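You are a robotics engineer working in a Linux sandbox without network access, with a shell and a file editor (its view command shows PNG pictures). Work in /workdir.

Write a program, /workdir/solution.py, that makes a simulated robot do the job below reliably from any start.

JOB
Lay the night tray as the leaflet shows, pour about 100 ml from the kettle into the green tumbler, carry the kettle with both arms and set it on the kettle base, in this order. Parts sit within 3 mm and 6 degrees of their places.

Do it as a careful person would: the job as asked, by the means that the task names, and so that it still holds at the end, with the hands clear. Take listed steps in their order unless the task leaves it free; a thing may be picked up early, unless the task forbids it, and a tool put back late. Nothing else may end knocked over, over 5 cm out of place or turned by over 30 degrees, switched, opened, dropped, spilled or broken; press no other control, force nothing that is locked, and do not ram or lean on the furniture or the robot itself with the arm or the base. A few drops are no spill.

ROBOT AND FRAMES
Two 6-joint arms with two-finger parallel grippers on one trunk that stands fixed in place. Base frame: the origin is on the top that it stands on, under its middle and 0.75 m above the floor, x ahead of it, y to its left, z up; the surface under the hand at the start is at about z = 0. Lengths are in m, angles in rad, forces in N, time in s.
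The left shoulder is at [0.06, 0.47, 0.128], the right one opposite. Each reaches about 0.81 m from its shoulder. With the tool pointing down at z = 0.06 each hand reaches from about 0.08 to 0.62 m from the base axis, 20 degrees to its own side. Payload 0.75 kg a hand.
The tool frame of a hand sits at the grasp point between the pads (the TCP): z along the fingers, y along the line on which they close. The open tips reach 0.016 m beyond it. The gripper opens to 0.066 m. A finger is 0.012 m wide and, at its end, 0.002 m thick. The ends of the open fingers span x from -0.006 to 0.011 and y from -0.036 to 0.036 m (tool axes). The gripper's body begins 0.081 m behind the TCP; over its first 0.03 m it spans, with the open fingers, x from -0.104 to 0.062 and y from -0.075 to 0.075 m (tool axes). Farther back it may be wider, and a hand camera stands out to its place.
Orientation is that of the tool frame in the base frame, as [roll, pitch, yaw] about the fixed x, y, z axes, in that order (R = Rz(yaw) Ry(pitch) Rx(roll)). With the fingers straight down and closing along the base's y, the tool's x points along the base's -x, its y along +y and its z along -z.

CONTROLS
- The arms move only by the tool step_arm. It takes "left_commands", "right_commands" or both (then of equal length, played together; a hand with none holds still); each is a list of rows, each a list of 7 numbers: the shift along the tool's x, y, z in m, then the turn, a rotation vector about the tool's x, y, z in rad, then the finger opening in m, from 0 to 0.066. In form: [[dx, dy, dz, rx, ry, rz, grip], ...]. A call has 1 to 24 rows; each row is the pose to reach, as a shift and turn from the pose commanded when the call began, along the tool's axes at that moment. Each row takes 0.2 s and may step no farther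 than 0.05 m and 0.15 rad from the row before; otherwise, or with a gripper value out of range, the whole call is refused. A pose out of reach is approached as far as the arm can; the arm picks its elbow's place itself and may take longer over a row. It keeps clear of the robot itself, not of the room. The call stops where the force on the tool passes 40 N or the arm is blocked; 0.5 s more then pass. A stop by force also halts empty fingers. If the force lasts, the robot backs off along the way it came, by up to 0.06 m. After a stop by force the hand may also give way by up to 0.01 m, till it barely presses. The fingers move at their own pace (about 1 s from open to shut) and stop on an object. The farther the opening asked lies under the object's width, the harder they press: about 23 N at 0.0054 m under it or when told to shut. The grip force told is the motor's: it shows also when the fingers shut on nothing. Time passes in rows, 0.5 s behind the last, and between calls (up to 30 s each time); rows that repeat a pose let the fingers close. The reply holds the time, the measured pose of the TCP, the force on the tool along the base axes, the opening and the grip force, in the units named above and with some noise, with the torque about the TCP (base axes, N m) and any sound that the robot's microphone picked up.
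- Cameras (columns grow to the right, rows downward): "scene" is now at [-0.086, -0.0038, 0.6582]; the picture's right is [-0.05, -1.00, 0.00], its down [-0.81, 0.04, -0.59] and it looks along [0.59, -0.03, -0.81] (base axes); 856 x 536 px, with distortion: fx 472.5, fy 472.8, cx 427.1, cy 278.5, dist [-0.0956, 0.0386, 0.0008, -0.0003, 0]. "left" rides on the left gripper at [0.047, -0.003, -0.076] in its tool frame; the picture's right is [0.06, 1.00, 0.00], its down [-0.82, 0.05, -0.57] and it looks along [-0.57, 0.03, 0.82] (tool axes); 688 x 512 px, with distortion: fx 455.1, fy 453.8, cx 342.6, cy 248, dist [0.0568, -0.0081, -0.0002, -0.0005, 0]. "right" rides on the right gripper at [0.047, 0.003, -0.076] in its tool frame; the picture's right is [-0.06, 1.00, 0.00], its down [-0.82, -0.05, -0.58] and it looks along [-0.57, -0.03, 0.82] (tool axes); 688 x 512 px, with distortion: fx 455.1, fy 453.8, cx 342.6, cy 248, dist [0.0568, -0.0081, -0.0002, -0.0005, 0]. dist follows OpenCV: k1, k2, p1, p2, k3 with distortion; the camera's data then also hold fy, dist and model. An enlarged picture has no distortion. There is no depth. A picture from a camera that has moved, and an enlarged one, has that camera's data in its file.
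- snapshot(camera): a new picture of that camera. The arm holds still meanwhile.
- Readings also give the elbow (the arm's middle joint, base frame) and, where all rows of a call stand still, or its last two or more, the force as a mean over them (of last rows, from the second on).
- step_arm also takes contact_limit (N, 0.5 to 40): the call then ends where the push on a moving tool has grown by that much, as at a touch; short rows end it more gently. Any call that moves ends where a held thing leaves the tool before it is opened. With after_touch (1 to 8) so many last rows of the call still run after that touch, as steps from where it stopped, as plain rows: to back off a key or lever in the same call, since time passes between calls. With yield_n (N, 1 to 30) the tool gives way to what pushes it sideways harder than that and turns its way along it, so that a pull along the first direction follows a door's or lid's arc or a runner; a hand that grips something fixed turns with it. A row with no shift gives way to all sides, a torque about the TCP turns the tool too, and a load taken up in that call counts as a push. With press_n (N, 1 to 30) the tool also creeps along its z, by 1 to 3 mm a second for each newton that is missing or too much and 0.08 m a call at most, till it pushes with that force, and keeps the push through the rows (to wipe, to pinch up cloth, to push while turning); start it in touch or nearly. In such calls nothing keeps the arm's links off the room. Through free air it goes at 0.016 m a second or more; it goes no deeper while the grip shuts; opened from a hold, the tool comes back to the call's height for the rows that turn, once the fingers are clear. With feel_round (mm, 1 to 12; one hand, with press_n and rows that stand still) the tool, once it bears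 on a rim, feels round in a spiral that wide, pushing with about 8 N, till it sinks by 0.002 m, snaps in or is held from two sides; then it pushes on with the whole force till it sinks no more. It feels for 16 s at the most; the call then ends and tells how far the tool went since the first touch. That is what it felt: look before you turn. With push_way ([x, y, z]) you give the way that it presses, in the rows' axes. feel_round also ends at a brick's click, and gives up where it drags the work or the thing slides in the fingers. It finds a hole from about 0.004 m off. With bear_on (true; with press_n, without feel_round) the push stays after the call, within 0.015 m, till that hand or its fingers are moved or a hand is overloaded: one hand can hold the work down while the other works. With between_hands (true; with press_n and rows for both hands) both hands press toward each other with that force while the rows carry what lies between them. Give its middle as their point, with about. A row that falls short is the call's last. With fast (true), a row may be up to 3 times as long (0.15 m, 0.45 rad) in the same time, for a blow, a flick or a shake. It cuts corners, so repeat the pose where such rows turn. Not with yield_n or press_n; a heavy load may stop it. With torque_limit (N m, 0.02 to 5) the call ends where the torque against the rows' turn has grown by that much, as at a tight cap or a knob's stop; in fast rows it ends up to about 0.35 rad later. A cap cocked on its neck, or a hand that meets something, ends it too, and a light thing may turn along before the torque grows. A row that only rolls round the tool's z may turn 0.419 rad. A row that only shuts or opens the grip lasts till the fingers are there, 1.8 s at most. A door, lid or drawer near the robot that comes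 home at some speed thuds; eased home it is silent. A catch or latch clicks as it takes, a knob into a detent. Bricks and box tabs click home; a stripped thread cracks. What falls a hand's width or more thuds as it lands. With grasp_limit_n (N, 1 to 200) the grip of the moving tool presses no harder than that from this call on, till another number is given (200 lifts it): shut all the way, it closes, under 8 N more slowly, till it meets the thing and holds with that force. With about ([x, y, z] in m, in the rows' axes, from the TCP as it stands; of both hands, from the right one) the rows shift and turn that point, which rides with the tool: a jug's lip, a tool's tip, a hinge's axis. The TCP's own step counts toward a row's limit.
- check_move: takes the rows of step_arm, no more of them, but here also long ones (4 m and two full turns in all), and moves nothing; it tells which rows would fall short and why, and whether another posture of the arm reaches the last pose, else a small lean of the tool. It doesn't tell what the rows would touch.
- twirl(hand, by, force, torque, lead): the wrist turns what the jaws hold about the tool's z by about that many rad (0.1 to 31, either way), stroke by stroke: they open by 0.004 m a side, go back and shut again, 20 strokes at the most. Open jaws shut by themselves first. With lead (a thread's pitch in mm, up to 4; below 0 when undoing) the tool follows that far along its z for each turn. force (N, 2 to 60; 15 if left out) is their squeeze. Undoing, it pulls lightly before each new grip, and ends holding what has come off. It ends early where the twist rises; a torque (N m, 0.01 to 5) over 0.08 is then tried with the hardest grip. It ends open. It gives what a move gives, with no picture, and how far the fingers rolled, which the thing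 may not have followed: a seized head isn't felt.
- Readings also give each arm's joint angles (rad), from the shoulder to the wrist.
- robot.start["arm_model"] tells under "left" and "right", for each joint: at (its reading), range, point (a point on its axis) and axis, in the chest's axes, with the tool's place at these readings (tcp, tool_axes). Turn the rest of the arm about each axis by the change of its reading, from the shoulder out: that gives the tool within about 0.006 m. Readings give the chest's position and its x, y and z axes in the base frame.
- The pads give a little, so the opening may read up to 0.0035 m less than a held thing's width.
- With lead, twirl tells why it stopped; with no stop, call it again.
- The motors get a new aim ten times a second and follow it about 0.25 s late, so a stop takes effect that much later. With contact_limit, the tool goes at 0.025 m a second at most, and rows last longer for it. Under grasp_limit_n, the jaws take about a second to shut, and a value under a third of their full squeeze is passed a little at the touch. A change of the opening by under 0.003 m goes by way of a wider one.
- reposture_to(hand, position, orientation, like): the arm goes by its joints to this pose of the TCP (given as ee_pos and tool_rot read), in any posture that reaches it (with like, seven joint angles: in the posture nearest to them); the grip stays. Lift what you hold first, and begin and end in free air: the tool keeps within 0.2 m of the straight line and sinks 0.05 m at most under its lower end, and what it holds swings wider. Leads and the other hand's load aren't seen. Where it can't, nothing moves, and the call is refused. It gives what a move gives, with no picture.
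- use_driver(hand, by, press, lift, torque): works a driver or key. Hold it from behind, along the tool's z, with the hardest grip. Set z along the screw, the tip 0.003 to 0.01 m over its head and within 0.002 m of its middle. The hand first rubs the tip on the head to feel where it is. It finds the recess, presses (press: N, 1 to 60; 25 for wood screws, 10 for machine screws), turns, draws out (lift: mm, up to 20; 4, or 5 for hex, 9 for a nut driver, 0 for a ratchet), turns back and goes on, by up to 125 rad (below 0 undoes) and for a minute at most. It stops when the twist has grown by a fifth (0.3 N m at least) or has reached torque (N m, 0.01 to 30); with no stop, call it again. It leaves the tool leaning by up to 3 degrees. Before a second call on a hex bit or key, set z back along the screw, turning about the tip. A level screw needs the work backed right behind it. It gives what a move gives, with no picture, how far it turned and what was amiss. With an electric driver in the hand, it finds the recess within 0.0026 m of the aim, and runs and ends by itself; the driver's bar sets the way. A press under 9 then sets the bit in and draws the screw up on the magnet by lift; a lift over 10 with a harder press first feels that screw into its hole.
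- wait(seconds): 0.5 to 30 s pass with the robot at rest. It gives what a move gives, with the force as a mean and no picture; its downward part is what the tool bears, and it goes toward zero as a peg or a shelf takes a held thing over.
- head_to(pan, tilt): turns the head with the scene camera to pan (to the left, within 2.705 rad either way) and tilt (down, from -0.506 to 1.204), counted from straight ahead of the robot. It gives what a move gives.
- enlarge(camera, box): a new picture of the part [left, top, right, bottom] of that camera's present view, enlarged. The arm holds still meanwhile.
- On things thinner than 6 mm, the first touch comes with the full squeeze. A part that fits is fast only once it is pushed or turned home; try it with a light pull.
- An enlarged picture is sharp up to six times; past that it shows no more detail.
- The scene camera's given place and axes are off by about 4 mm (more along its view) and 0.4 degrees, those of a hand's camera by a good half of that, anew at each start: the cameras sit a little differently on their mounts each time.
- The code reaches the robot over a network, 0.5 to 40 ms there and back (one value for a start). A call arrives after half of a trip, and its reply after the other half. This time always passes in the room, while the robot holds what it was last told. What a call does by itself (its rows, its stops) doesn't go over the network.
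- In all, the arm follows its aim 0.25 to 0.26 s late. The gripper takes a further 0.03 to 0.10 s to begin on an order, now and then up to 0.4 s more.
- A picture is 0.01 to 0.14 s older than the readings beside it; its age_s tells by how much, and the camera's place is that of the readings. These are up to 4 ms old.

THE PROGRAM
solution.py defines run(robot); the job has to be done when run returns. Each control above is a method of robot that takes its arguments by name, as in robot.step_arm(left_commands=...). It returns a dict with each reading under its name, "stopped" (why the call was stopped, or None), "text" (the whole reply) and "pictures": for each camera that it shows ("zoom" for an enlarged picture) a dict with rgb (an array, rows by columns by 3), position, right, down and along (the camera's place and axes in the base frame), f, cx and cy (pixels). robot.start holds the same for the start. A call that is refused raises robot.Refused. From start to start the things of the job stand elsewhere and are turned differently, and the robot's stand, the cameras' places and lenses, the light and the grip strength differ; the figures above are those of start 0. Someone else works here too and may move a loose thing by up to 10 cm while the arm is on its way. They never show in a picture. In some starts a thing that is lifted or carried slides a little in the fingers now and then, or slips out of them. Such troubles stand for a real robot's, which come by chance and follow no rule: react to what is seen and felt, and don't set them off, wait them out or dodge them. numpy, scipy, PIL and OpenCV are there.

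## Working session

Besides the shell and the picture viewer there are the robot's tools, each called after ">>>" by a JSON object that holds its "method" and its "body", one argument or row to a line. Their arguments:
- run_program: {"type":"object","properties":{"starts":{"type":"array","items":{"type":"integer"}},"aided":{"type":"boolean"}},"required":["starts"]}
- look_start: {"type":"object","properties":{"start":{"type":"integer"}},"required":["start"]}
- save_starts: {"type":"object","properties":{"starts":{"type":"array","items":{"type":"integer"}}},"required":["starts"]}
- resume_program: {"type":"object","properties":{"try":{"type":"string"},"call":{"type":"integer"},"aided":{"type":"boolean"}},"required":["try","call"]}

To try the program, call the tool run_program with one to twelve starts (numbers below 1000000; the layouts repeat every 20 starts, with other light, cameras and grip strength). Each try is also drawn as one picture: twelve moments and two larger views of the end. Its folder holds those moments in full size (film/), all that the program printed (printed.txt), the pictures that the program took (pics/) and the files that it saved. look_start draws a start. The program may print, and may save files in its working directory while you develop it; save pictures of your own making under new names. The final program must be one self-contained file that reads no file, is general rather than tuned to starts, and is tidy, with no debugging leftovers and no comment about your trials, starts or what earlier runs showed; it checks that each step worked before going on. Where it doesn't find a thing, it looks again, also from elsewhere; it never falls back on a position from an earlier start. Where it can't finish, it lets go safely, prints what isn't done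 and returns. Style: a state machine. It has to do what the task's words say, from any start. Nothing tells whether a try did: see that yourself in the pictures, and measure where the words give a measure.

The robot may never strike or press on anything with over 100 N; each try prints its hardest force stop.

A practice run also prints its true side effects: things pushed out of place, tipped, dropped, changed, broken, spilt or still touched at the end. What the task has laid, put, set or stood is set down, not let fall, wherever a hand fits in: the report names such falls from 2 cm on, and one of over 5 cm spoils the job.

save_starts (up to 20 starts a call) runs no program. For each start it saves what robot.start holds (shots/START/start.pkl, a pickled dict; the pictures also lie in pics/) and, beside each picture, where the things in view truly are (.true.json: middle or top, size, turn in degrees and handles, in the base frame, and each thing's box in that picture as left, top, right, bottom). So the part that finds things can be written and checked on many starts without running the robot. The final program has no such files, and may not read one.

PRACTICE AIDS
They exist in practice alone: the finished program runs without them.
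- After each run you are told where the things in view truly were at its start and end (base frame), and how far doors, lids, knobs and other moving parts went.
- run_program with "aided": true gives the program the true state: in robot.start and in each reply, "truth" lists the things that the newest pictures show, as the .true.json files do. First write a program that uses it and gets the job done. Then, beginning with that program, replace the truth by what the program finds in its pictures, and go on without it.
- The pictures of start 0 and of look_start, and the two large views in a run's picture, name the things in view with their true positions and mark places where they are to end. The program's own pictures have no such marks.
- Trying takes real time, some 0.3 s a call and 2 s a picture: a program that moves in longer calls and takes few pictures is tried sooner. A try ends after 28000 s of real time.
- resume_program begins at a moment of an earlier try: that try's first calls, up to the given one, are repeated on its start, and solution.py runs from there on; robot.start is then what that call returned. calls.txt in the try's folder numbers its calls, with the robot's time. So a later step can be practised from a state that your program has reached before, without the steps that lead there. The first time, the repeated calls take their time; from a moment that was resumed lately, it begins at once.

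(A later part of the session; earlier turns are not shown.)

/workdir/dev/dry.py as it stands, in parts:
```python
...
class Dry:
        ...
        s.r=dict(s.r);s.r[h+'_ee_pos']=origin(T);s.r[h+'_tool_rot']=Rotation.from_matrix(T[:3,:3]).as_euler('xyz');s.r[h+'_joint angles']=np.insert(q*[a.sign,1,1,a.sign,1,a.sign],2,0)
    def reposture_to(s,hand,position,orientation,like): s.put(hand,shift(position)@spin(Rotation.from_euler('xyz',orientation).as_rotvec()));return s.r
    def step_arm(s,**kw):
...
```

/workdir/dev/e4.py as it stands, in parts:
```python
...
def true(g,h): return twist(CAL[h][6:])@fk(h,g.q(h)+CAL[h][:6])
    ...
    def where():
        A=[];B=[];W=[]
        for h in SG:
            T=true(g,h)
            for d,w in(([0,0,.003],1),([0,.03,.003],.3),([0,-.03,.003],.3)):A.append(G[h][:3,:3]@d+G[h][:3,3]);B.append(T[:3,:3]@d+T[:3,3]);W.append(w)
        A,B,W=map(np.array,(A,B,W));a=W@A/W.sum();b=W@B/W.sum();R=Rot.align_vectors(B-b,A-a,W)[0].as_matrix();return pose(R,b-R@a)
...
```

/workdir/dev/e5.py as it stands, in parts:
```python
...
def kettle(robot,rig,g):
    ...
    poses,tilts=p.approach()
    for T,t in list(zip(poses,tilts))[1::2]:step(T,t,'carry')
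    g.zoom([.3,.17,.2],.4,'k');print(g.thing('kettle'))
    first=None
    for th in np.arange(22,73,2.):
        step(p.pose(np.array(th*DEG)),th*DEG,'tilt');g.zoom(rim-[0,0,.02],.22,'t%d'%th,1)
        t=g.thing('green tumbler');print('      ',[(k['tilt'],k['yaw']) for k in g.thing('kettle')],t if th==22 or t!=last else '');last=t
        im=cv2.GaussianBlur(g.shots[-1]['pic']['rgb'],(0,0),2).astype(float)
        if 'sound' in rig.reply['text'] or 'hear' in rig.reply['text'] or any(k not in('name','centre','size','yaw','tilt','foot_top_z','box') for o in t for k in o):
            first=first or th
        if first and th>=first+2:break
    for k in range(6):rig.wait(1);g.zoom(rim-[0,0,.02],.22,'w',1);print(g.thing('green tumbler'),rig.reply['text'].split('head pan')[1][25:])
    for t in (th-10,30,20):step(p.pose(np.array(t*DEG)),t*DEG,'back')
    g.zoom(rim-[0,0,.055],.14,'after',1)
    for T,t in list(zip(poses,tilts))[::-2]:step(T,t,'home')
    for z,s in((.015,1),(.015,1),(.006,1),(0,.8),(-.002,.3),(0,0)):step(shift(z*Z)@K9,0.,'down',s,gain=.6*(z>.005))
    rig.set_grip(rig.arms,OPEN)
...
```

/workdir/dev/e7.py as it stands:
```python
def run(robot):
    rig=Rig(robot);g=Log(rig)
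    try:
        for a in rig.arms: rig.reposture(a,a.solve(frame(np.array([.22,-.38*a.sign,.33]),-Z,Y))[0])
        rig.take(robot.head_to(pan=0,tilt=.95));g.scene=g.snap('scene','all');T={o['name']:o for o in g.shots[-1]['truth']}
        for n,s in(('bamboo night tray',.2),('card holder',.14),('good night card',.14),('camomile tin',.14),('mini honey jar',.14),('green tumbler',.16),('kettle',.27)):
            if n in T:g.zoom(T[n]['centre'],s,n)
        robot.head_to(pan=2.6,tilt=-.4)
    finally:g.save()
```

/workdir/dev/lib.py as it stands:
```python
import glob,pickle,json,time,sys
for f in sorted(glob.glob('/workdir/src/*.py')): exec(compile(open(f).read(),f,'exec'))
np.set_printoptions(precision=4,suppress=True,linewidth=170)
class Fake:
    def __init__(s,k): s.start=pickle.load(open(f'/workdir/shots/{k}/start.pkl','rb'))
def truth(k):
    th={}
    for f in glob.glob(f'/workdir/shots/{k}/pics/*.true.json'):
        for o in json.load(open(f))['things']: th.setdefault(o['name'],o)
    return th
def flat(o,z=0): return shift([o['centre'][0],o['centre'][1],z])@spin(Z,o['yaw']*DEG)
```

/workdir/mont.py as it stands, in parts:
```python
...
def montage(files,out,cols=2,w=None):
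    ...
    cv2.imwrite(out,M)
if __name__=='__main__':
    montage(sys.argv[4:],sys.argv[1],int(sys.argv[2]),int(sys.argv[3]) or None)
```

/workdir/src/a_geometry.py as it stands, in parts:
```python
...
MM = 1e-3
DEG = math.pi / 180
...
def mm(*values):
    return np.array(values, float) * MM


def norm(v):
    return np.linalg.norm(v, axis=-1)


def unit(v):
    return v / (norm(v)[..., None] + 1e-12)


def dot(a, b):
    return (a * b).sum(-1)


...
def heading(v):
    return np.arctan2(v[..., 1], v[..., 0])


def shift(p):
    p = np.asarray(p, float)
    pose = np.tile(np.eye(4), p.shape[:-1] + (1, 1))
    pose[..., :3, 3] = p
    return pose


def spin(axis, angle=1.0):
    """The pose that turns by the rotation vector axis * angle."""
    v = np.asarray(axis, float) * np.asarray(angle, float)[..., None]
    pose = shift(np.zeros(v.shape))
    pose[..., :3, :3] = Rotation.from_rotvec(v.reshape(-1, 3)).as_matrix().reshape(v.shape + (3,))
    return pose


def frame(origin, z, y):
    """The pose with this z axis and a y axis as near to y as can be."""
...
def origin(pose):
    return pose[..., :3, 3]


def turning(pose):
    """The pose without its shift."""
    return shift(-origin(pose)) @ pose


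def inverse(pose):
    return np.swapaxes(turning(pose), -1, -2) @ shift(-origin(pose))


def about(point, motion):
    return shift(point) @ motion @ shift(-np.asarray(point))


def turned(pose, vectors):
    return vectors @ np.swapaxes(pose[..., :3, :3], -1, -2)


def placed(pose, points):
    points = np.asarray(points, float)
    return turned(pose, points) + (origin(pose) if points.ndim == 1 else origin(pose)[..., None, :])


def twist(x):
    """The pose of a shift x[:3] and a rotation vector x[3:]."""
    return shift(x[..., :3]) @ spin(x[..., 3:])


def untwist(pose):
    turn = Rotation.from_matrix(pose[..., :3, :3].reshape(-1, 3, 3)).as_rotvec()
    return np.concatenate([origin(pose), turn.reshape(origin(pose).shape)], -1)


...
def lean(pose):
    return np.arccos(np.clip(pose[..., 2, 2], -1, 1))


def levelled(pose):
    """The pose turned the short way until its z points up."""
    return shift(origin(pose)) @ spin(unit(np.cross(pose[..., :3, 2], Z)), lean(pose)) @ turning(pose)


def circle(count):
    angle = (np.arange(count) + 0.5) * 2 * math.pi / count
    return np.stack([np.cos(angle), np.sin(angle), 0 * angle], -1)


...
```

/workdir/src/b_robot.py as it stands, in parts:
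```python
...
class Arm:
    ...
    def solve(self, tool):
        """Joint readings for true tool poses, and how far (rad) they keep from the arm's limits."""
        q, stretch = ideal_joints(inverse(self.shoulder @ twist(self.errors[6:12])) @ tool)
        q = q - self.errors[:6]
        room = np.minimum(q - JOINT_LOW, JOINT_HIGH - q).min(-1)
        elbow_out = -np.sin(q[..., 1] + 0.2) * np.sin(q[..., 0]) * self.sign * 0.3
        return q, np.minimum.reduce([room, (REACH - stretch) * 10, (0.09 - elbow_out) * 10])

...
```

View /workdir/v/a.png

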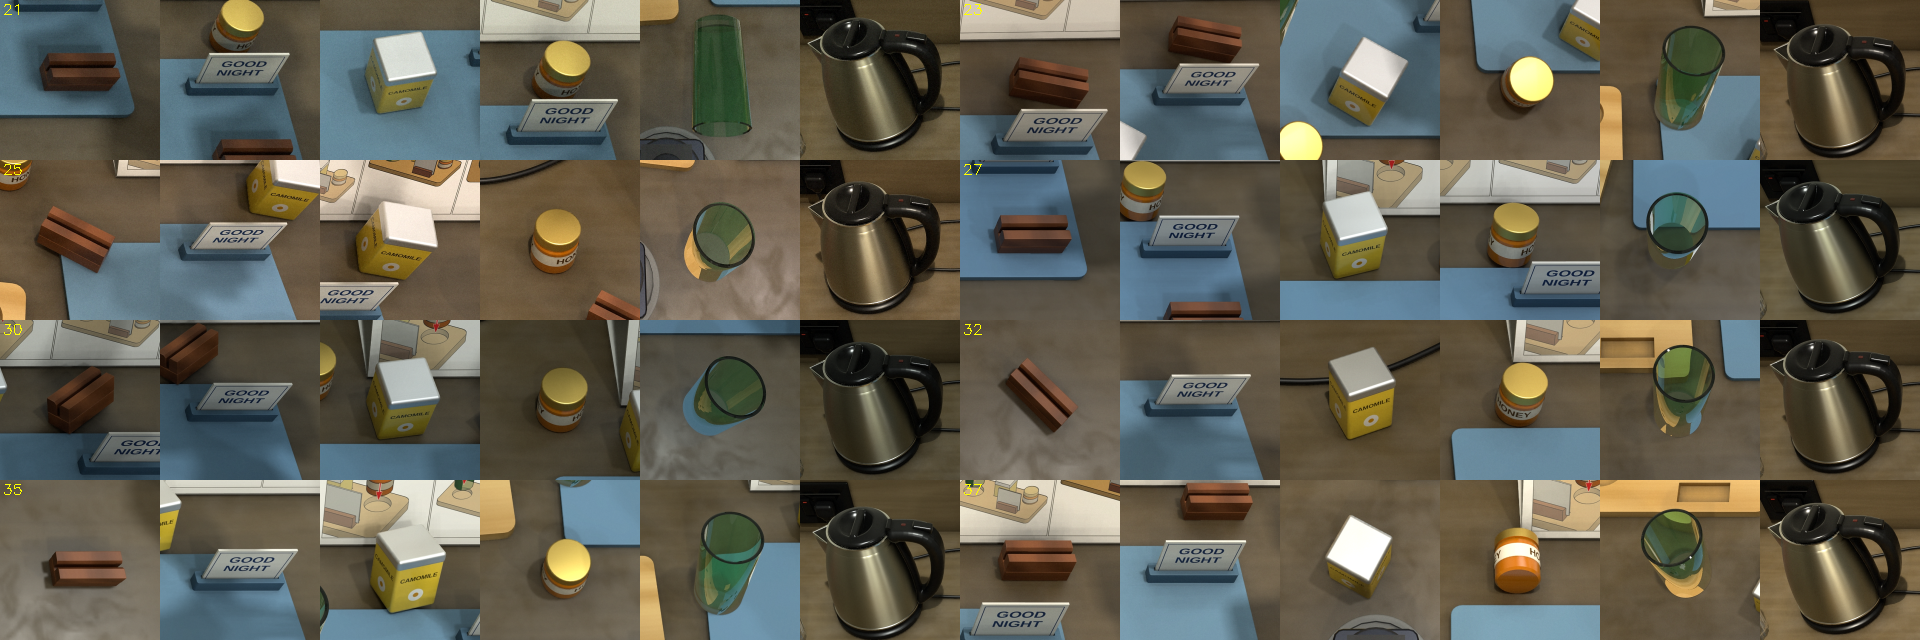

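```bash
cd /workdir && cat >> dev/lib.py <<'E'
def load(k):
    f=sorted(glob.glob(f'/workdir/runs/*_start{k}/data.pkl'))[0] if isinstance(k,int) else f'/workdir/runs/{k}/data.pkl'
    return pickle.load(open(f,'rb'))
ZOOMED=[20,21,22,23,24,25,26,27,28,30,31,32,33,35,36,37,39]
sys.path.insert(0,'/workdir');from mont import montage
E
python - <<'E'
import sys;sys.path.insert(0,'dev')
from lib import *
ims=[]
for k,n in((32,'card holder'),(30,'card holder'),(35,'good night card'),(35,'camomile tin'),(37,'mini honey jar'),(25,'mini honey jar'),(21,'green tumbler'),(35,'green tumbler')):
    s=[s for s in load(k)['shots'] if s['tag']==n][0];im=s['pic']['rgb'][:,:,::-1];h,w=im.shape[:2];r=210 if 'tumbler' in n else 150
    ims.append(cv2.resize(np.clip(im[h//2-r:h//2+r,w//2-r:w//2+r]*1.6,0,255).astype(np.uint8),(420,420),interpolation=cv2.INTER_CUBIC))
montage(ims,'v/a.png',4,None)
E
```

```text
(no output)
```

View /workdir/v/a.png

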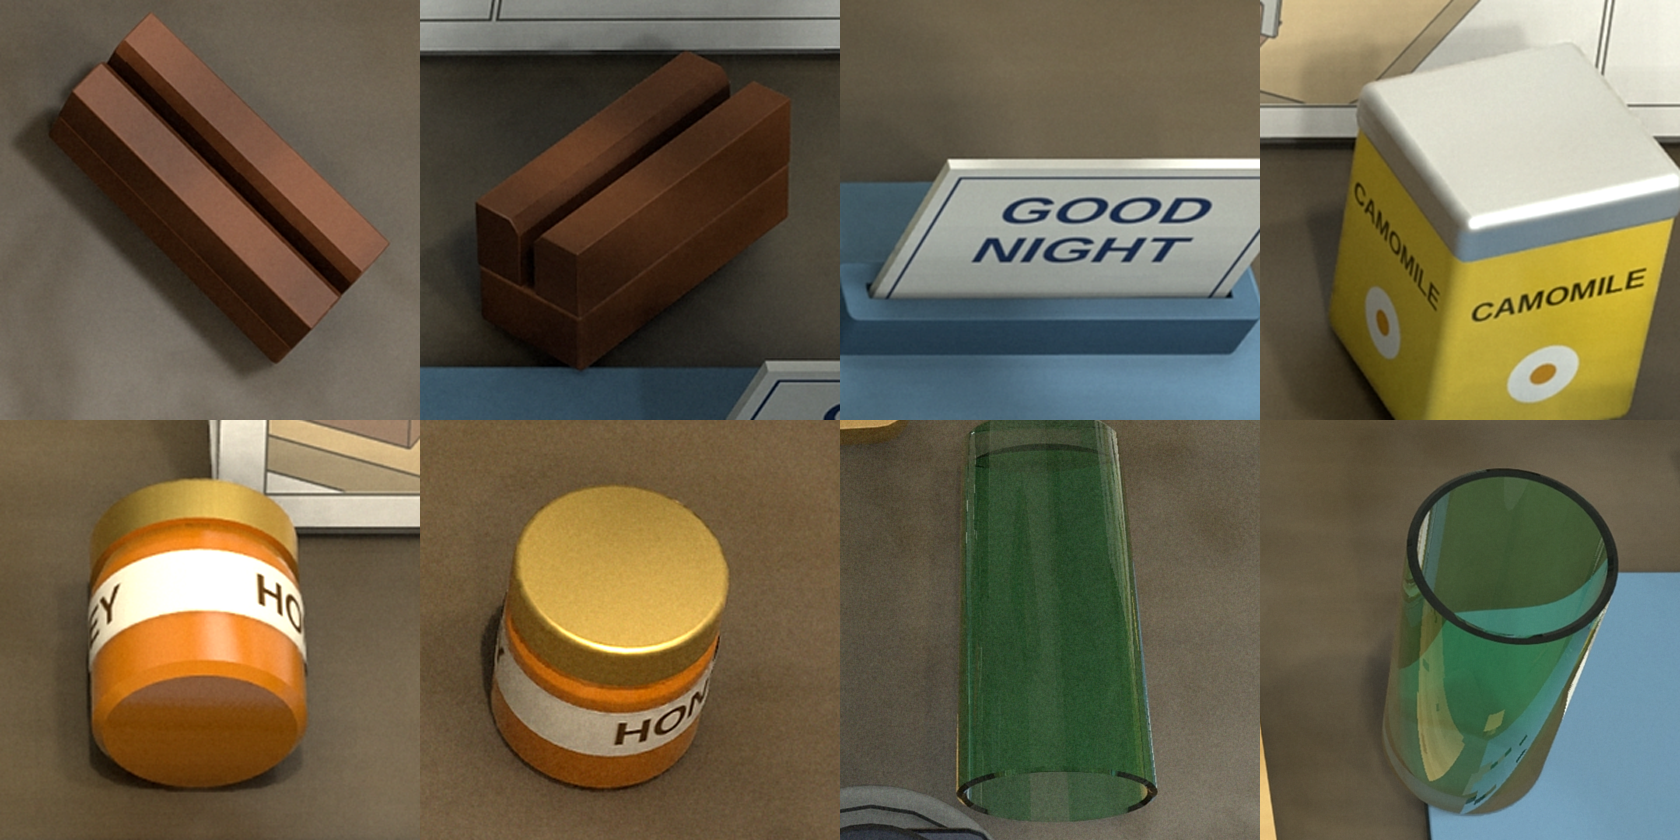

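```bash
cd /workdir
cat > src/c_shapes.py <<'E'
# ---------------------------------------------------------------------------------- shapes

class Shape:
    """The edges of a body, as rows: place, way, the normals of both faces, length, and 1 for a line
    that shows wherever it is in sight or 0 for one that shows only as part of the outline."""

    def __init__(self, *rows):
        self.rows = np.vstack(rows)
        self.points, self.ways, self.first, self.second = (self.rows[:, k:k + 3] for k in (0, 3, 6, 9))
        self.lengths, self.drawn = self.rows[:, 12], self.rows[:, 13] > 0
        self.middle = (self.points.min(0) + self.points.max(0)) / 2
        self.size = norm(self.points - self.middle).max()

    def shown(self, eye):
        """Which edge points show from this place."""
        sight = unit(eye - self.points)
        first, second = dot(self.first, sight), dot(self.second, sight)
        return np.flatnonzero((first * second < 0) | (self.drawn & (np.maximum(first, second) > 0.15)))


def edge(start, end, first, second, drawn=True, spacing=3 * MM):
    count = max(1, round(norm(end - start) / spacing))
    places = start + (np.arange(count)[:, None] + 0.5) / count * (end - start)
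    return np.c_[places, np.tile(np.r_[unit(end - start), first, second, norm(end - start) / count, drawn], (count, 1))]


def moved(rows, pose):
    return np.c_[placed(pose, rows[:, :3]), turned(pose, rows[:, 3:12].reshape(-1, 3)).reshape(-1, 9), rows[:, 12:]]


def oblong(length, width, x=0, y=0, steps=1):
    """Corners (mm) of a rectangle, and the ways they move as it swells; with steps it swells round."""
    corners = np.array([(x + a * length / 2, y + b * width / 2, 0) for a, b in ((1, 1), (-1, 1), (-1, -1), (1, -1))])
    if steps == 1:
        return corners, circle(4) * math.sqrt(2)
    angle = (np.arange(4)[:, None] + np.linspace(0, 1, steps)).ravel() * math.pi / 2
    return np.repeat(corners, steps, 0), np.stack([np.cos(angle), np.sin(angle), 0 * angle], -1)


def disc(x=0, y=0):
    return np.tile([x, y, 0.0], (48, 1)), circle(48)


def loft(outline, profile, spacing=3 * MM):
    """The edges of an outline that is swollen by each (swell, height, drawn) of a profile in turn.
    A profile that runs downward makes a recess."""
    corners, ways = outline
    rings = np.array([corners + swell * ways + z * Z for swell, z, _ in profile]) * MM
    around = np.roll(rings, -1, 1) - rings
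    faces = unit(np.cross(around[:-1] + around[1:], np.diff(rings, axis=0)))
    is_recess = profile[0][1] > profile[-1][1]
    caps = (Z, faces[-1]) if is_recess else (-Z, Z)
    layers = [caps[0] + 0 * ways, *faces, caps[1] + 0 * ways]
    rows = []
    for j, k in np.ndindex(rings.shape[:2]):
        rows.append(edge(rings[j, k], rings[j, k] + around[j, k], layers[j][k], layers[j + 1][k], profile[j][2], spacing))
        if j and not is_recess:
            sides = faces[j - 1, k - 1], faces[j - 1, k]
            rows.append(edge(rings[j - 1, k], rings[j, k], *sides, dot(*sides) < 0.8, spacing))
    return np.vstack(rows)


def holder_half(side):
    """One cheek of the card holder, without the edges that lie deep in the slot."""
    section = np.array([(0, 0, 0), (12, 0, 0), (12, 30, 0), (4.1, 30, 0), (1.6, 27.5, 0), (1.6, 12, 0)])
    rows = loft((section, 0 * section), [(0, -30, 1), (0, 30, 1)])
    rows = moved(rows, spin(Z, math.pi * side) @ frame(np.zeros(3), X, Z))
    x, y, z = np.abs(rows[:, :3]).T / MM
    return rows[(y > 2) | (z > 27) | ((x > 29.9) & ((z > 12) | (z < 0.1)))]


RECESS = [(0, 15, 1), (0, 5, 1)]
TRAY_SHAPE = Shape(
    loft(oblong(226, 96, steps=5), [(12, 0, 0), (12, 15, 1)], 8 * MM),
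    loft(disc(-75, 0), [(27.2, 15, 1), (27.2, 5, 1)]), loft(disc(85, 26), [(20.8, 15, 1), (20.8, 5, 1)]),
    loft(oblong(45.7, 45.7, 8, 24), RECESS, 5 * MM), loft(oblong(61.3, 25.3, 50, -35), RECESS, 5 * MM))
HOLDER_SHAPE = Shape(holder_half(0), holder_half(1))
CARD_SHAPE = Shape(loft(oblong(70, 2), [(0, 0, 1), (0, 60, 1)]))
TIN_SHAPE = Shape(loft(oblong(39, 39, steps=4), [(1.5, 0, 0), (2.6, 0.5, 0), (3, 1.5, 0), (3, 52, 1), (3, 60, 0),
                                                 (2.4, 61.4, 0), (1, 62, 0)]))
JAR_SHAPE = Shape(loft(disc(), [(17.5, 0, 0), (20, 2.5, 0), (20, 13, 1), (20, 27, 1), (20, 31, 0)]),
                  loft(disc(), [(19.5, 36, 1), (19.5, 44, 0), (18.5, 45, 1)]))
TUMBLER_SHAPE = Shape(loft(disc(), [(26, 0, 0), (29, 110, 1)]), loft(disc(), [(26.5, 110, 1), (26.5, 109, 1)])[:48])
E
cat > src/d_vision.py <<'E'
# ---------------------------------------------------------------------------------- pictures

class View:
    """A picture, the pose of its camera (x right, y down, z along), and the parts of it that are hidden."""

    def __init__(self, picture, slack=0.0):
        self.rgb = np.asarray(picture["rgb"], np.float32)
        self.focal = np.array([picture["f"], picture.get("fy", picture["f"])])
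        self.centre = np.array([picture["cx"], picture["cy"]])
        self.lens = np.array(picture.get("dist", np.zeros(5)), float)
        self.pose = frame(np.array(picture["position"]), picture["along"], picture["down"])
        self.slack = slack  # how far the camera may be from where it is thought to be
        self.hidden = np.zeros(self.rgb.shape[:2], np.uint8)
        self.blurs = {}

    def project(self, points):
        local = placed(inverse(self.pose), points)
        x, y = (local[..., k] / np.maximum(local[..., 2], 0.005) for k in (0, 1))
        k1, k2, p1, p2, k3 = self.lens
        r = np.minimum(x * x + y * y, 2.0)
        swell = 1 + r * (k1 + r * (k2 + r * k3))
        return np.stack([x * swell + 2 * p1 * x * y + p2 * (r + 2 * x * x),
                         y * swell + 2 * p2 * x * y + p1 * (r + 2 * y * y)], -1) * self.focal + self.centre

    def rays(self, pixels):
        plain = ((np.asarray(pixels, float) - self.centre) / self.focal).reshape(-1, 1, 2)
        plain = cv2.undistortPoints(plain, np.eye(3), self.lens)[:, 0]
        return turned(self.pose, np.c_[plain, np.ones(len(plain))])

    def on_level(self, pixels, z):
        rays, eye = self.rays(pixels), origin(self.pose)
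        return eye + rays * (z - eye[2]) / np.minimum(rays[:, 2:], -0.01)

    def grain(self, points):
        """The width of a pixel at these points."""
        return placed(inverse(self.pose), points)[..., 2] / self.focal[0]

    def hide(self, points, margin=0.002):
        """Marks what lies behind the convex hull of the points."""
        points = points[self.grain(points) * self.focal[0] > 0.008]
        if len(points) > 2:
            hull = cv2.convexHull(self.project(points).clip(-4000, 4000).astype(np.int32))
            cv2.fillConvexPoly(self.hidden, hull, 1)
            cv2.polylines(self.hidden, [hull], True, 1, int(np.clip(2 * margin / self.grain(points).max(), 1, 200)))

    def in_sight(self, pixels):
        u, v = np.rint(pixels).astype(int).T
        height, width = self.hidden.shape
        inside = (u > 2) & (u < width - 3) & (v > 2) & (v < height - 3)
        return inside & (self.hidden[v.clip(0, height - 1), u.clip(0, width - 1)] == 0)

    def sample(self, pixels, blur):
        blur = round(2 * blur) / 2
        if blur not in self.blurs:
            self.blurs[blur] = cv2.GaussianBlur(self.rgb, (0, 0), blur)
        pixels = pixels.astype(np.float32)
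        return cv2.remap(self.blurs[blur], pixels[..., 0], pixels[..., 1], cv2.INTER_LINEAR,
                         borderMode=cv2.BORDER_REPLICATE)

    def outline(self, shape, pose):
        """The shape's edge points that face the camera: places, pixels, normals in the picture, lengths."""
        chosen = shape.shown(placed(inverse(pose), origin(self.pose)))
        points = placed(pose, shape.points[chosen])
        pixels = self.project(points)
        along = (self.project(points + 1e-4 * turned(pose, shape.ways[chosen])) - pixels) / 1e-4
        lengths = shape.lengths[chosen] * np.minimum(norm(along) * self.grain(points), 1)
        return points, pixels, unit(along[:, ::-1] * [-1, 1]), lengths

    def steps(self, pixels, normals, reach):
        """The three clearest steps in colour across each pixel: how far off they are, and how clear (0 to 1)."""
        stride = max(0.5, reach / 16)
        offsets = np.arange(-18, 19) * stride
        across = pixels[:, None] + normals[:, None] * offsets[:, None]
        beside = (normals[:, ::-1] * [-1, 1])[:, None] * max(1.5, 2 * stride)
        colours = sum(self.sample(across + k * beside, max(0.8, 0.8 * stride)) for k in (-1, 0, 1)) / 3
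        rise = norm(colours[:, 2:] - colours[:, :-2]) / (2 * math.sqrt(stride))
        before, here, after = rise[:, :-2], rise[:, 1:-1], rise[:, 2:]
        peaks = np.where((here > before) & (here >= after), here, 0)
        exact = offsets[2:-2] + 0.5 * stride * (before - after) / np.minimum(before - 2 * here + after, -1e-6)
        clear = peaks / (colours[:, 2:-2].mean(-1) + 25)
        best = np.argsort(-clear, 1)[:, :3]
        clear = np.take_along_axis(clear, best, 1)
        return np.take_along_axis(exact, best, 1), clear ** 2 / (clear ** 2 + 0.02 ** 2 + (0.3 * clear[:, :1]) ** 2)


class Match:
    """A shape's pose, fitted to its edges in one view or more.

    spread says how far (m, rad) the pose may lie from the guess, about the shape's middle. Edge points
    under the floor are left out. The first of the reaches is how far edges are sought."""

    def __init__(self, shape, guess, views, spread, reaches=(0.004, 0.002, 0.001), floor=-1.0):
        self.shape, self.pose, self.views, self.floor = shape, guess, views, floor
        self.state = np.zeros(6 + 3 * len(views))
        spreads = np.r_[np.broadcast_to(spread[0], 3), np.broadcast_to(spread[1], 3),
                        np.repeat([view.slack + 1e-6 for view in views], 3)]
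        self.prior = np.diag(spreads ** -2.0)
        self.quality, self.seen, self.information = 0.0, 0.0, np.zeros((6, 6))
        for reach in reaches:
            sightings = [self.sight(k, reach) for k in range(len(views))]
            sightings = [sighting for sighting in sightings if sighting]
            if not sightings:
                break
            self.improve(*map(np.concatenate, zip(*sightings)), reach)

    def sight(self, k, reach):
        """How each edge point in view k moves with the state, and where edges lie across it (m)."""
        view, columns = self.views[k], slice(6 + 3 * k, 9 + 3 * k)
        pose = shift(self.state[columns]) @ self.pose
        outline = view.outline(self.shape, pose)
        keep = view.in_sight(outline[1]) & (outline[0][:, 2] > self.floor) & (view.grain(outline[0]) > 0)
        if keep.sum() < 8:
            return None
        points, pixels, normals, lengths = (values[keep] for values in outline)
        grain = view.grain(points)
        offsets, clear = view.steps(pixels, normals, reach / np.median(grain))
        pull = np.stack([dot(view.project(points + 1e-4 * axis) - pixels, normals) for axis in (X, Y, Z)], -1)
        pull *= grain[:, None] / 1e-4
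        slopes = np.zeros((len(points), len(self.state)))
        slopes[:, :3] = slopes[:, columns] = pull
        slopes[:, 3:6] = np.cross(points - placed(pose, self.shape.middle), pull)
        return slopes, offsets * grain[:, None], clear, lengths, np.hypot(0.45 * grain, 0.0002)

    def improve(self, slopes, offsets, clear, lengths, noise, reach):
        change = np.zeros(len(self.state))
        for width in np.geomspace(0.6 * reach, 0.2 * reach, 7):
            width = np.maximum(width, 1.5 * noise)
            votes = clear / (1 + ((offsets - (slopes @ change)[:, None]) / width[:, None]) ** 2) ** 2
            best = np.arange(len(votes)), votes.argmax(1)
            weights = votes[best] * lengths / 0.006 / np.maximum(noise, 0.3 * width) ** 2
            normal = slopes.T @ (slopes * weights[:, None])
            change = np.linalg.solve(normal + self.prior, slopes.T @ (weights * offsets[best]) - self.prior @ self.state)
        self.state += change
        self.pose = about(placed(self.pose, self.shape.middle), twist(change[:6])) @ self.pose
        self.information = normal[:6, :6]
        misses = (offsets - (slopes @ change)[:, None]) / (2.5 * noise[:, None])
        self.seen = lengths.sum()
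        self.quality = (clear * np.exp(-misses ** 2)).max(1) @ lengths / self.seen


def search(view, shape, poses, reach, floor=-1.0):
    """Slides each pose over the picture to where its edges fit best; gives the poses, best first."""
    grain = float(view.grain(placed(poses[0], shape.middle)))
    scale = min(1.0, grain / max(0.0012, shape.size / 45))
    small = cv2.resize(view.rgb, None, fx=scale, fy=scale, interpolation=cv2.INTER_AREA)
    small = cv2.GaussianBlur(np.log(small + 25), (0, 0), 0.7)
    du, dv = (cv2.Sobel(small, -1, *order, scale=0.125) for order in ((1, 0), (0, 1)))
    hidden = cv2.resize(view.hidden, small.shape[1::-1], interpolation=cv2.INTER_NEAREST) > 0
    whole, maps = (du ** 2 + dv ** 2).sum(-1), []
    for angle in np.arange(8) * math.pi / 8:
        part = ((du * math.cos(angle) + dv * math.sin(angle)) ** 2).sum(-1)
        clear = (part / (whole + 0.03 ** 2)) ** 2
        clear = cv2.GaussianBlur(clear, (0, 0), 1.0) - 0.5 * cv2.blur(clear, (15, 15))
        maps.append(np.where(hidden, 0.1, clear))
    span = math.ceil(reach * scale / grain)
    padded = np.pad(np.array(maps, np.float32), [(0, 0)] + 2 * [(2 * span + 1, 2 * span + 1)], constant_values=0.1)
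    windows = np.lib.stride_tricks.sliding_window_view(padded, (2 * span + 1, 2 * span + 1), (1, 2))
    found = []
    for pose in poses:
        points, pixels, normals, lengths = view.outline(shape, pose)
        u, v = (np.rint((pixels + 0.5) * scale - 0.5).astype(int) + span + 1).clip(0, np.array(windows.shape[2:0:-1]) - 1).T
        lengths = lengths * (points[:, 2] > floor)
        scores = np.tensordot(lengths / lengths.sum(), windows[np.rint(heading(normals) * 8 / math.pi).astype(int) % 8, v, u], 1)
        slide = (np.array(np.unravel_index(scores.argmax(), scores.shape))[::-1] - span) / scale
        middle = placed(pose, shape.middle)
        ray = view.rays(view.project(middle) + slide)[0]
        found.append((scores.max(), shift(origin(view.pose) + ray * view.grain(middle) * view.focal[0] - middle) @ pose))
    return [pose for _, pose in sorted(found, key=lambda pair: -pair[0])]
E
cat >> dev/lib.py <<'E'
def draw(view,shape,pose,im=None,col=(0,255,0),gain=1.6,sc=1):
    if im is None:
        im=np.clip(view.rgb[:,:,::-1]*gain,0,255).astype(np.uint8).copy();im[view.hidden>0]=im[view.hidden>0]//2+np.uint8([50,0,50])
        if sc!=1:im=cv2.resize(im,None,fx=sc,fy=sc,interpolation=cv2.INTER_CUBIC)
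    for u in (view.outline(shape,pose)[1]+.5)*sc-.5:
        if abs(u).max()<1e4:cv2.circle(im,(int(u[0]*16),int(u[1]*16)),20,col,-1,cv2.LINE_AA,4)
    return im
def around(view,im,P,size,out=240,text=''):
    c=view.project(np.asarray(P));r=max(8,int(size/view.grain(np.asarray(P))));c=np.clip(c,0,np.array(im.shape[1::-1])-1)
    o=cv2.resize(cv2.getRectSubPix(im,(r,r),tuple(map(float,c))),(out,out),interpolation=cv2.INTER_AREA);cv2.putText(o,text,(2,14),0,.45,(0,255,255),1);return o
E
cat > dev/t1.py <<'E'
from lib import *
def orient(kind):
    tilts=[np.eye(4)]+[spin(d,t*DEG) for t,n in((11,6),(22,10)) for d in circle(n)]
    if kind=='round':return np.array(tilts+[spin(Z,a*DEG)@spin(Y,90*DEG) for a in range(0,360,15)])
    if kind=='tin':return np.array([t@spin(Z,a*DEG) for t in tilts for a in range(0,90,10)]+[spin(Z,a*DEG)@spin(Y,90*DEG) for a in range(0,360,10)])
    if kind=='holder':return np.array([spin(Z,a*DEG)@t for t in(np.eye(4),spin(X,17*DEG),spin(X,-17*DEG),spin(Y,11*DEG),spin(Y,-11*DEG)) for a in range(0,180,8)]+[spin(Z,a*DEG)@spin(X,90*DEG) for a in range(0,360,10)])
    if kind=='card':return np.array([spin(Z,a*DEG) for a in range(-130,-50,5)])
SH={'card holder':(HOLDER_SHAPE,'holder'),'good night card':(CARD_SHAPE,'card'),'camomile tin':(TIN_SHAPE,'tin'),'mini honey jar':(JAR_SHAPE,'round'),'green tumbler':(TUMBLER_SHAPE,'round')}
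if __name__=='__main__':
  ims={n:[] for n in SH};out={}
  for k in ZOOMED:
    D=load(k);T={o['name']:o for o in D['shots'][0]['truth']};S={s['tag']:s for s in D['shots']}
    v=View(S['bamboo night tray']['pic']);P=flat(T['bamboo night tray'])
    m=Match(TRAY_SHAPE,search(v,TRAY_SHAPE,[P],.025)[0],[v],(.01,.02),(.005,.003,.0015,.001));C=P@inverse(m.pose);line=f'{k} tray {m.quality:.2f} {np.round(untwist(inverse(P)@m.pose)*1e3)}'
    out[k]={'C':C}
    for n,(sh,kind) in SH.items():
        if n not in S:continue
        t0=time.time();v=View(S[n]['pic']);v.pose=C@v.pose;c=np.array(T[n]['centre']);R=orient(kind)
        poses=shift(c+[.006,.006,0]-placed(R,sh.middle))@R;poses[:,2,3]-=placed(poses,sh.points)[...,2].min(1)-.004
        fl=.023 if kind=='card' else -1
        ms=[Match(sh,p,[v],(.005,.15),(.004,.003,.002,.001),fl) for p in search(v,sh,poses,.02,fl)[:6]];m=max(ms,key=lambda m:m.quality);out[k][n]=m.pose
        e=norm(placed(m.pose,sh.middle)-c)*1e3;line+=f" | {m.quality:.2f} e{e:.1f} t{lean(m.pose)/DEG:.0f}/{T[n]['tilt']} #{ms.index(m)}"
        ims[n].append(around(v,draw(v,sh,m.pose),c,2.3*sh.size,220,f'{k} {m.quality:.2f}'))
    print(line,round(time.time()-t0,2))
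  pickle.dump(out,open('dev/t1.pkl','wb'))
  montage(sum([i[1:17:2] for i in ims.values()],[]),'v/a.png',8,None)
E
PYTHONPATH=dev python dev/t1.py
```

```text
Traceback (most recent call last):
  File "/workdir/dev/t1.py", line 1, in <module>
    from lib import *
  File "/workdir/dev/lib.py", line 2, in <module>
    for f in sorted(glob.glob('/workdir/src/*.py')): exec(compile(open(f).read(),f,'exec'))
                                                     ~~~~^^^^^^^^^^^^^^^^^^^^^^^^^^^^^^^^^^
  File "/workdir/src/a_geometry.py", line 8, in <module>
    import cv2
ModuleNotFoundError: No module named 'cv2'
```

```bash
cd /workdir && python dev/t1.py
```

```text
20 tray 0.82 [-7.  4. 10. 11.  9. -2.] | 0.71 e3.5 t0/0 #1 | 0.81 e5.7 t3/0 #2 | 0.82 e3.6 t0/0 #0 | 0.64 e6.0 t2/0 #0 | 0.74 e3.7 t1/0 #0 0.14
21 tray 0.84 [-0.  4.  5.  9. -1.  4.] | 0.74 e5.8 t1/0 #4 | 0.79 e6.9 t3/0 #1 | 0.78 e9.2 t0/0 #2 | 0.66 e11.8 t2/0 #4 | 0.59 e1.7 t89/88 #0 0.14
22 tray 0.84 [ 4. -1. -2.  1. -9. -5.] | 0.75 e6.3 t1/0 #0 | 0.76 e7.0 t2/0 #0 | 0.71 e5.5 t10/10 #0 | 0.67 e6.6 t1/0 #1 | 0.75 e4.3 t1/0 #0 0.14
23 tray 0.84 [ 6. -3.  1. -2. -4.  4.] | 0.72 e4.2 t1/0 #5 | 0.72 e8.0 t3/0 #1 | 0.72 e9.4 t0/0 #1 | 0.60 e8.7 t15/14 #2 | 0.76 e5.4 t1/0 #0 0.15
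24 tray 0.81 [-7. -3. -3. -2.  8.  2.] | 0.70 e3.5 t0/0 #2 | 0.77 e11.4 t8/0 #0 | 0.63 e3.8 t10/10 #3 | 0.67 e8.5 t1/0 #2 | 0.71 e3.9 t0/0 #0 0.1
25 tray 0.85 [-5. -1.  3. -1.  6.  2.] | 0.75 e5.1 t1/0 #4 | 0.50 e9.0 t3/0 #2 | 0.77 e14.3 t0/0 #1 | 0.66 e6.9 t1/0 #3 | 0.75 e5.6 t0/0 #0 0.11
26 tray 0.83 [-2.  1. -7.  3.  2.  2.] | 0.74 e5.4 t1/0 #4 | 0.82 e7.2 t3/0 #2 | 0.76 e9.1 t0/0 #5 | 0.68 e9.5 t1/0 #2 | 0.80 e7.3 t0/0 #0 0.13
27 tray 0.82 [-7.  4. -1.  5.  5. 10.] | 0.74 e3.5 t1/0 #3 | 0.78 e11.4 t4/0 #0 | 0.81 e10.3 t0/0 #0 | 0.65 e12.0 t8/10 #2 | 0.75 e8.9 t11/10 #1 0.13
28 tray 0.84 [-2. -5.  4.  1. 12. -3.] | 0.72 e4.8 t1/0 #0 | 0.75 e9.9 t6/0 #0 | 0.78 e11.6 t1/0 #0 | 0.68 e10.8 t1/0 #3 | 0.44 e3.9 t89/88 #0 0.13
30 tray 0.83 [ 1. -1.  3.  3.  4. -7.] | 0.73 e8.0 t23/23 #0 | 0.59 e6.9 t2/0 #0 | 0.83 e11.5 t0/0 #0 | 0.67 e6.6 t1/0 #5 | 0.78 e8.2 t1/0 #0 0.13
31 tray 0.80 [ 2. -4. -7. -5. -6.  3.] | 0.66 e4.4 t10/10 #1 | 0.69 e6.7 t2/0 #0 | 0.79 e10.3 t0/0 #0 | 0.64 e10.5 t1/0 #2 | 0.58 e1.5 t91/88 #1 0.13
32 tray 0.79 [ 1.  4.  3.  7. -1.  4.] | 0.74 e5.3 t1/0 #4 | 0.61 e9.0 t3/0 #1 | 0.76 e12.2 t1/0 #0 | 0.67 e11.3 t2/0 #5 | 0.75 e6.5 t1/0 #0 0.13
33 tray 0.85 [-7. -2. -2.  2.  3. 14.] | 0.73 e7.5 t9/10 #5 | 0.62 e9.7 t9/0 #2 | 0.85 e6.0 t0/0 #0 | 0.67 e12.9 t2/0 #3 | 0.52 e3.4 t88/88 #2 0.13
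35 tray 0.85 [ 4. -9. -1.  2. -4. -1.] | 0.73 e5.7 t0/0 #5 | 0.73 e8.1 t6/0 #2 | 0.79 e14.7 t14/14 #2 | 0.66 e8.7 t1/0 #3 | 0.74 e4.3 t1/0 #0 0.13
36 tray 0.83 [-8. -1.  0.  8.  5. -7.] | 0.75 e5.4 t1/0 #3 | 0.59 e8.2 t1/0 #2 | 0.65 e17.0 t16/17 #4 | 0.68 e9.1 t1/0 #3 | 0.68 e3.2 t0/0 #0 0.13
37 tray 0.79 [-2.  2. -1.  1.  6.  2.] | 0.76 e2.4 t0/0 #3 | 0.80 e5.2 t4/0 #2 | 0.80 e4.4 t0/0 #4 | 0.66 e7.4 t91/90 #0 | 0.71 e6.3 t1/0 #0 0.13
39 tray 0.82 [-1.  4. -4.  7.  0.  2.] | 0.74 e3.4 t0/0 #3 | 0.75 e10.2 t6/0 #0 | 0.58 e4.7 t89/89 #0 | 0.67 e9.7 t1/0 #5 | 0.77 e6.0 t1/0 #0 0.13
```

View /workdir/v/a.png

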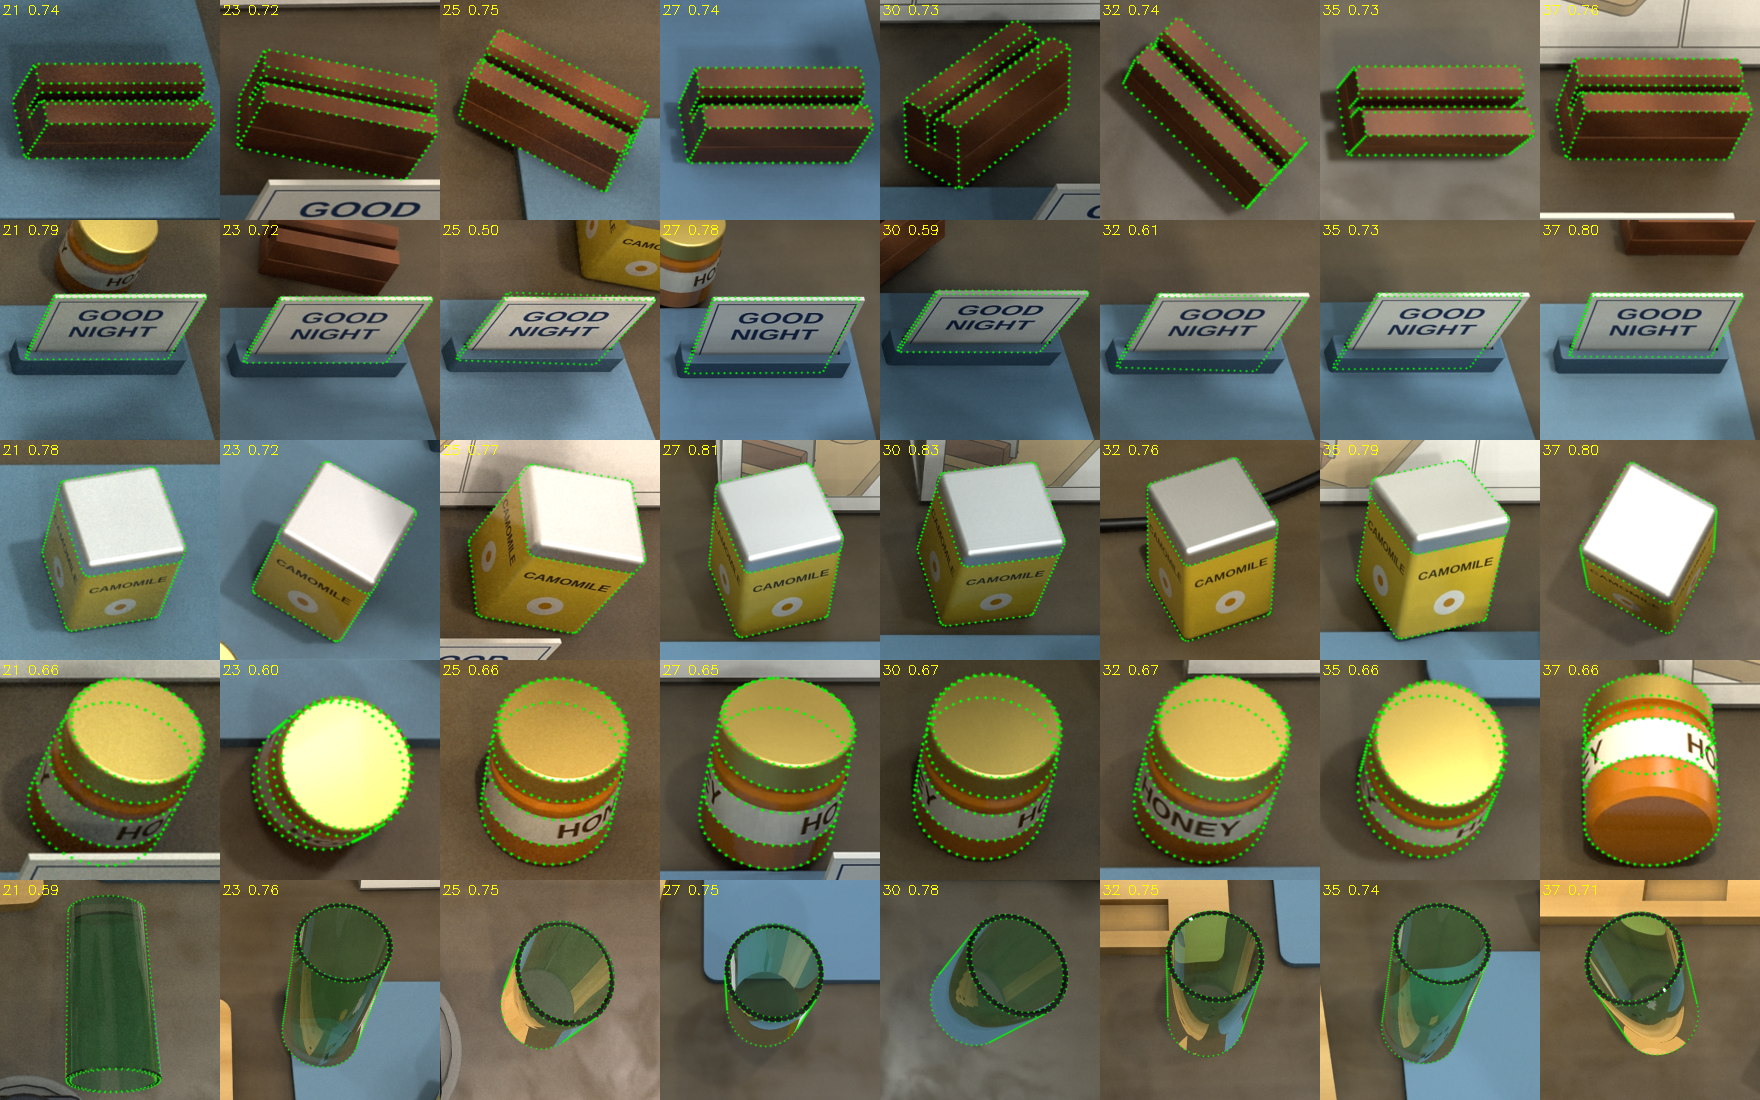

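```bash
cd /workdir && cat > dev/t2.py <<'E'
from lib import *
from t1 import SH
O=pickle.load(open('dev/t1.pkl','rb'))
def holder(p):
    L,W,H,a,b,c,d=p
    def half(side):
        section=np.array([(0,0,0),(W,0,0),(W,H,0),(a,H,0),(b,c,0),(b,d,0)])
        rows=moved(loft((section,0*section),[(0,-L,1),(0,L,1)]),spin(Z,math.pi*side)@frame(np.zeros(3),X,Z));x,y,z=np.abs(rows[:,:3]).T/MM
        return rows[(y>b+.1)|(z>c-.1)|((x>L-.1)&((z>d)|(z<.1)))]
    return Shape(half(0),half(1))
def tin(p):
    w,r,zl,H,e,wl,f=p
    return Shape(loft(oblong(2*(w-r),2*(w-r),steps=4),[(r-f,0,0),(r-.3*f,.3*f,0),(r,f,0),(r,zl-.1,0),(r+wl,zl,1),(r+wl,H-e,0),(r+wl-.3*e,H-.3*e,0),(r+wl-e,H,0)]))
def jar(p):
    r,e,z1,z2,z3,rl,z4,H,f=p
    rows=loft(disc(),[(r-e,0,0),(r,e,0),(r,z1,1),(r,z2,1),(r,z3,0),(rl,z4-.01,0),(rl,z4,1),(rl,H-f,0),(rl-f,H,1)])
    return Shape(rows)
def tumbler(p):
    r0,r1,r2,H,e=p
    return Shape(loft(disc(),[(r0-e,0,0),(r0,e,0),(r1,H,1)]),loft(disc(),[(r2,H,1),(r2,H-1,1)])[:48])
def card(p):
    L,T,H,bx,bz=p
    lines=[edge(mm(a[0],s*T/2,a[1]),mm(b[0],s*T/2,b[1]),s*Y,s*Y) for s in(-1,1) for x,z in((bx-.4,bz-.4),(bx+.4,bz+.4)) for a,b in(((-x,60-z),(-x,z)),((x,60-z),(x,z)),((-x,z),(x,z)))]
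    return Shape(loft(oblong(L,T),[(0,0,1),(0,H,1)]),*lines)
M={'card holder':(holder,[30,12,30,4.1,1.6,27.5,12]),'camomile tin':(tin,[22.5,3,52,62,2,0,1.5]),'mini honey jar':(jar,[20,2.5,13,27,31,19.5,36,45,1]),'green tumbler':(tumbler,[26,29,26.5,110,.3]),'good night card':(card,[70,2,60,31.5,56])}
for n in sys.argv[1:]:
    n=[m for m in M if n in m][0];make,p=M[n];p=np.array(p,float);data=[]
    for k in ZOOMED[::2]:
        D=load(k);T={o['name']:o for o in D['shots'][0]['truth']};S={s['tag']:s for s in D['shots']}
        if T[n]['tilt']>1:continue
        v=View(S[n]['pic']);v.pose=O[k]['C']@v.pose;z=0.008*(T[n]['foot_top_z'][0]>.004);sh=SH[n][0]
        P=levelled(O[k][n]);c=placed(O[k][n],sh.middle);c=v.on_level(v.project(c),z+sh.middle[2])[0];P=shift(c-placed(P,sh.middle))@P;P[2,3]=z
        if 'night card' in n:P=flat(T[n],.008);P=search(v,make(p),[P],.01,.023)[0];P=shift(v.on_level(v.project(origin(P)+.03*Z),.038)[0]-.03*Z)@turning(P)
        data.append([v,P])
    def score(p,keep=False):
        sh=make(p);q=[]
        for d in data:
            m=Match(sh,d[1],[d[0]],([.003,.003,.0001],[.002,.002,.05]),(.002,.001) if keep else(.001,),.023 if 'night card' in n else -1);q.append(m.quality)
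            if keep:d[1]=m.pose
        return np.mean(q)
    for st in(1,.5,.5,.25,.25,.12):
        score(p,True);b=score(p)
        for i in range(len(p)):
            for s in(st,-st):
                t=p.copy();t[i]+=s;q=score(t)
                if q>b+3e-4:p,b=t,q;break
    print(n,len(data),p,round(b,3))
E
(timeout 550 python dev/t2.py holder tin 'night card' & timeout 550 python dev/t2.py jar tumbler; wait)
```

```text
card holder 7 [30.  12.  29.5  3.6  1.6 26.5 13. ] 0.818
camomile tin 5 [22.5   4.   52.62 61.5   2.    0.    2.62] 0.797
good night card 9 [70.62  2.   59.37 32.25 55.75] 0.797
mini honey jar 9 [20.    3.   13.25 27.5  30.5  20.   36.13 45.5   1.  ] 0.752
green tumbler 6 [ 26.    29.5   26.5  110.25   0.55] 0.776
```

```bash
cd /workdir && python - <<'E'
import sys;sys.path.insert(0,'dev')
from lib import *
np.set_printoptions(precision=2)
out={}
pics=[(Fake(k).start['pictures']['scene'],json.load(open(glob.glob(f'shots/{k}/pics/*scene*.true.json')[0]))['things']) for k in range(20)]+[(load(k)['shots'][0]['pic'],load(k)['shots'][0]['truth']) for k in ZOOMED]
for p,th in pics:
    v=View(p);T={o['name']:o for o in th};g=np.array([(x,y,0) for x in np.arange(.1,.55,.01) for y in np.arange(-.4,.4,.01)]);px=v.project(g);px=px[v.in_sight(px)]
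    def feat(px):
        c=np.log(v.sample(px[None],1.)[0]+4);return np.c_[c[:,0]-c[:,1],c[:,2]-c[:,1],c[:,1]]
    d=np.median(feat(px),0);out.setdefault('desk',[]).append(d)
    for n,offs in(('bamboo night tray',[(0,0,.007),(.04,.03,.007),(-.045,0,.007)]),('night board',[(-.04,0,0),(0,.02,0),(-.05,.08,0)]),('card holder',[(0,0,0),(0,.008,0),(-.008,0,0),(0,-.008,0)]),('camomile tin',[(-.022,0,-.005),(-.022,.01,0),(-.022,-.01,0)]),('mini honey jar',[(0,0,.022)]),('green tumbler',[(0,0,.02),(0,0,.04),(0,.01,.03)]),('good night card',[(0,0,.015),(0,.02,.01),(0,-.02,0)]),('night tray leaflet',[(-.02,0,.09),(-.03,-.1,.08),(-.06,.2,0)]),('kettle',[(-.06,.03,0)])):
        if n in T and T[n].get('tilt',0)<30:out.setdefault(n,[]).append(np.median(feat(v.project(np.array(T[n]['centre'])+offs)),0)-d)
for n,a in out.items():
    a=np.array(a);print(n,len(a),*[np.percentile(a[:,j],[0,10,50,90,100]) for j in range(3)])
ims=[]
for k in(24,25,31,39):
    ims.append(np.clip(load(k)['shots'][0]['pic']['rgb'][:,:,::-1]*1.4,0,255).astype(np.uint8))
montage(ims,'v/a.png',2,None)
E
```

```text
desk 37 [0.05 0.09 0.13 0.16 0.4 ] [-0.46 -0.31 -0.28 -0.23 -0.21] [3.93 4.04 4.14 4.25 4.33]
bamboo night tray 37 [0.05 0.05 0.07 0.09 0.1 ] [-0.27 -0.23 -0.2  -0.18 -0.15] [0.49 0.62 0.67 0.74 0.79]
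card holder 37 [0.14 0.25 0.31 0.41 0.53] [-0.31 -0.23 -0.1   0.03  0.07] [-1.14 -0.72 -0.29 -0.04  0.07]
camomile tin 35 [-0.16 -0.06  0.01  0.04  0.06] [-0.86 -0.75 -0.45 -0.18  0.3 ] [-0.34 -0.16  0.26  0.54  1.17]
mini honey jar 35 [-0.09  0.01  0.03  0.05  0.06] [-0.48 -0.44 -0.38 -0.34 -0.17] [0.23 0.38 0.67 0.9  1.4 ]
green tumbler 29 [-0.7  -0.59 -0.34 -0.28 -0.26] [-0.26 -0.22 -0.15  0.13  0.14] [-0.45 -0.24 -0.11  0.22  0.32]
good night card 37 [-0.18 -0.18 -0.15 -0.14 -0.13] [0.24 0.25 0.27 0.3  0.32] [0.19 0.26 0.42 0.56 0.64]
kettle 37 [-0.05 -0.02  0.01  0.03  0.05] [-0.2  -0.16 -0.12 -0.05  0.04] [-0.76 -0.65 -0.43 -0.21  0.01]
night tray leaflet 29 [-0.13 -0.11 -0.11 -0.09 -0.01] [0.02 0.18 0.22 0.22 0.26] [0.59 0.63 0.81 0.93 0.96]
night board 19 [-0.4  -0.4  -0.38 -0.22 -0.17] [0.29 0.34 0.41 0.43 0.45] [0.23 0.27 0.45 0.52 0.54]
```

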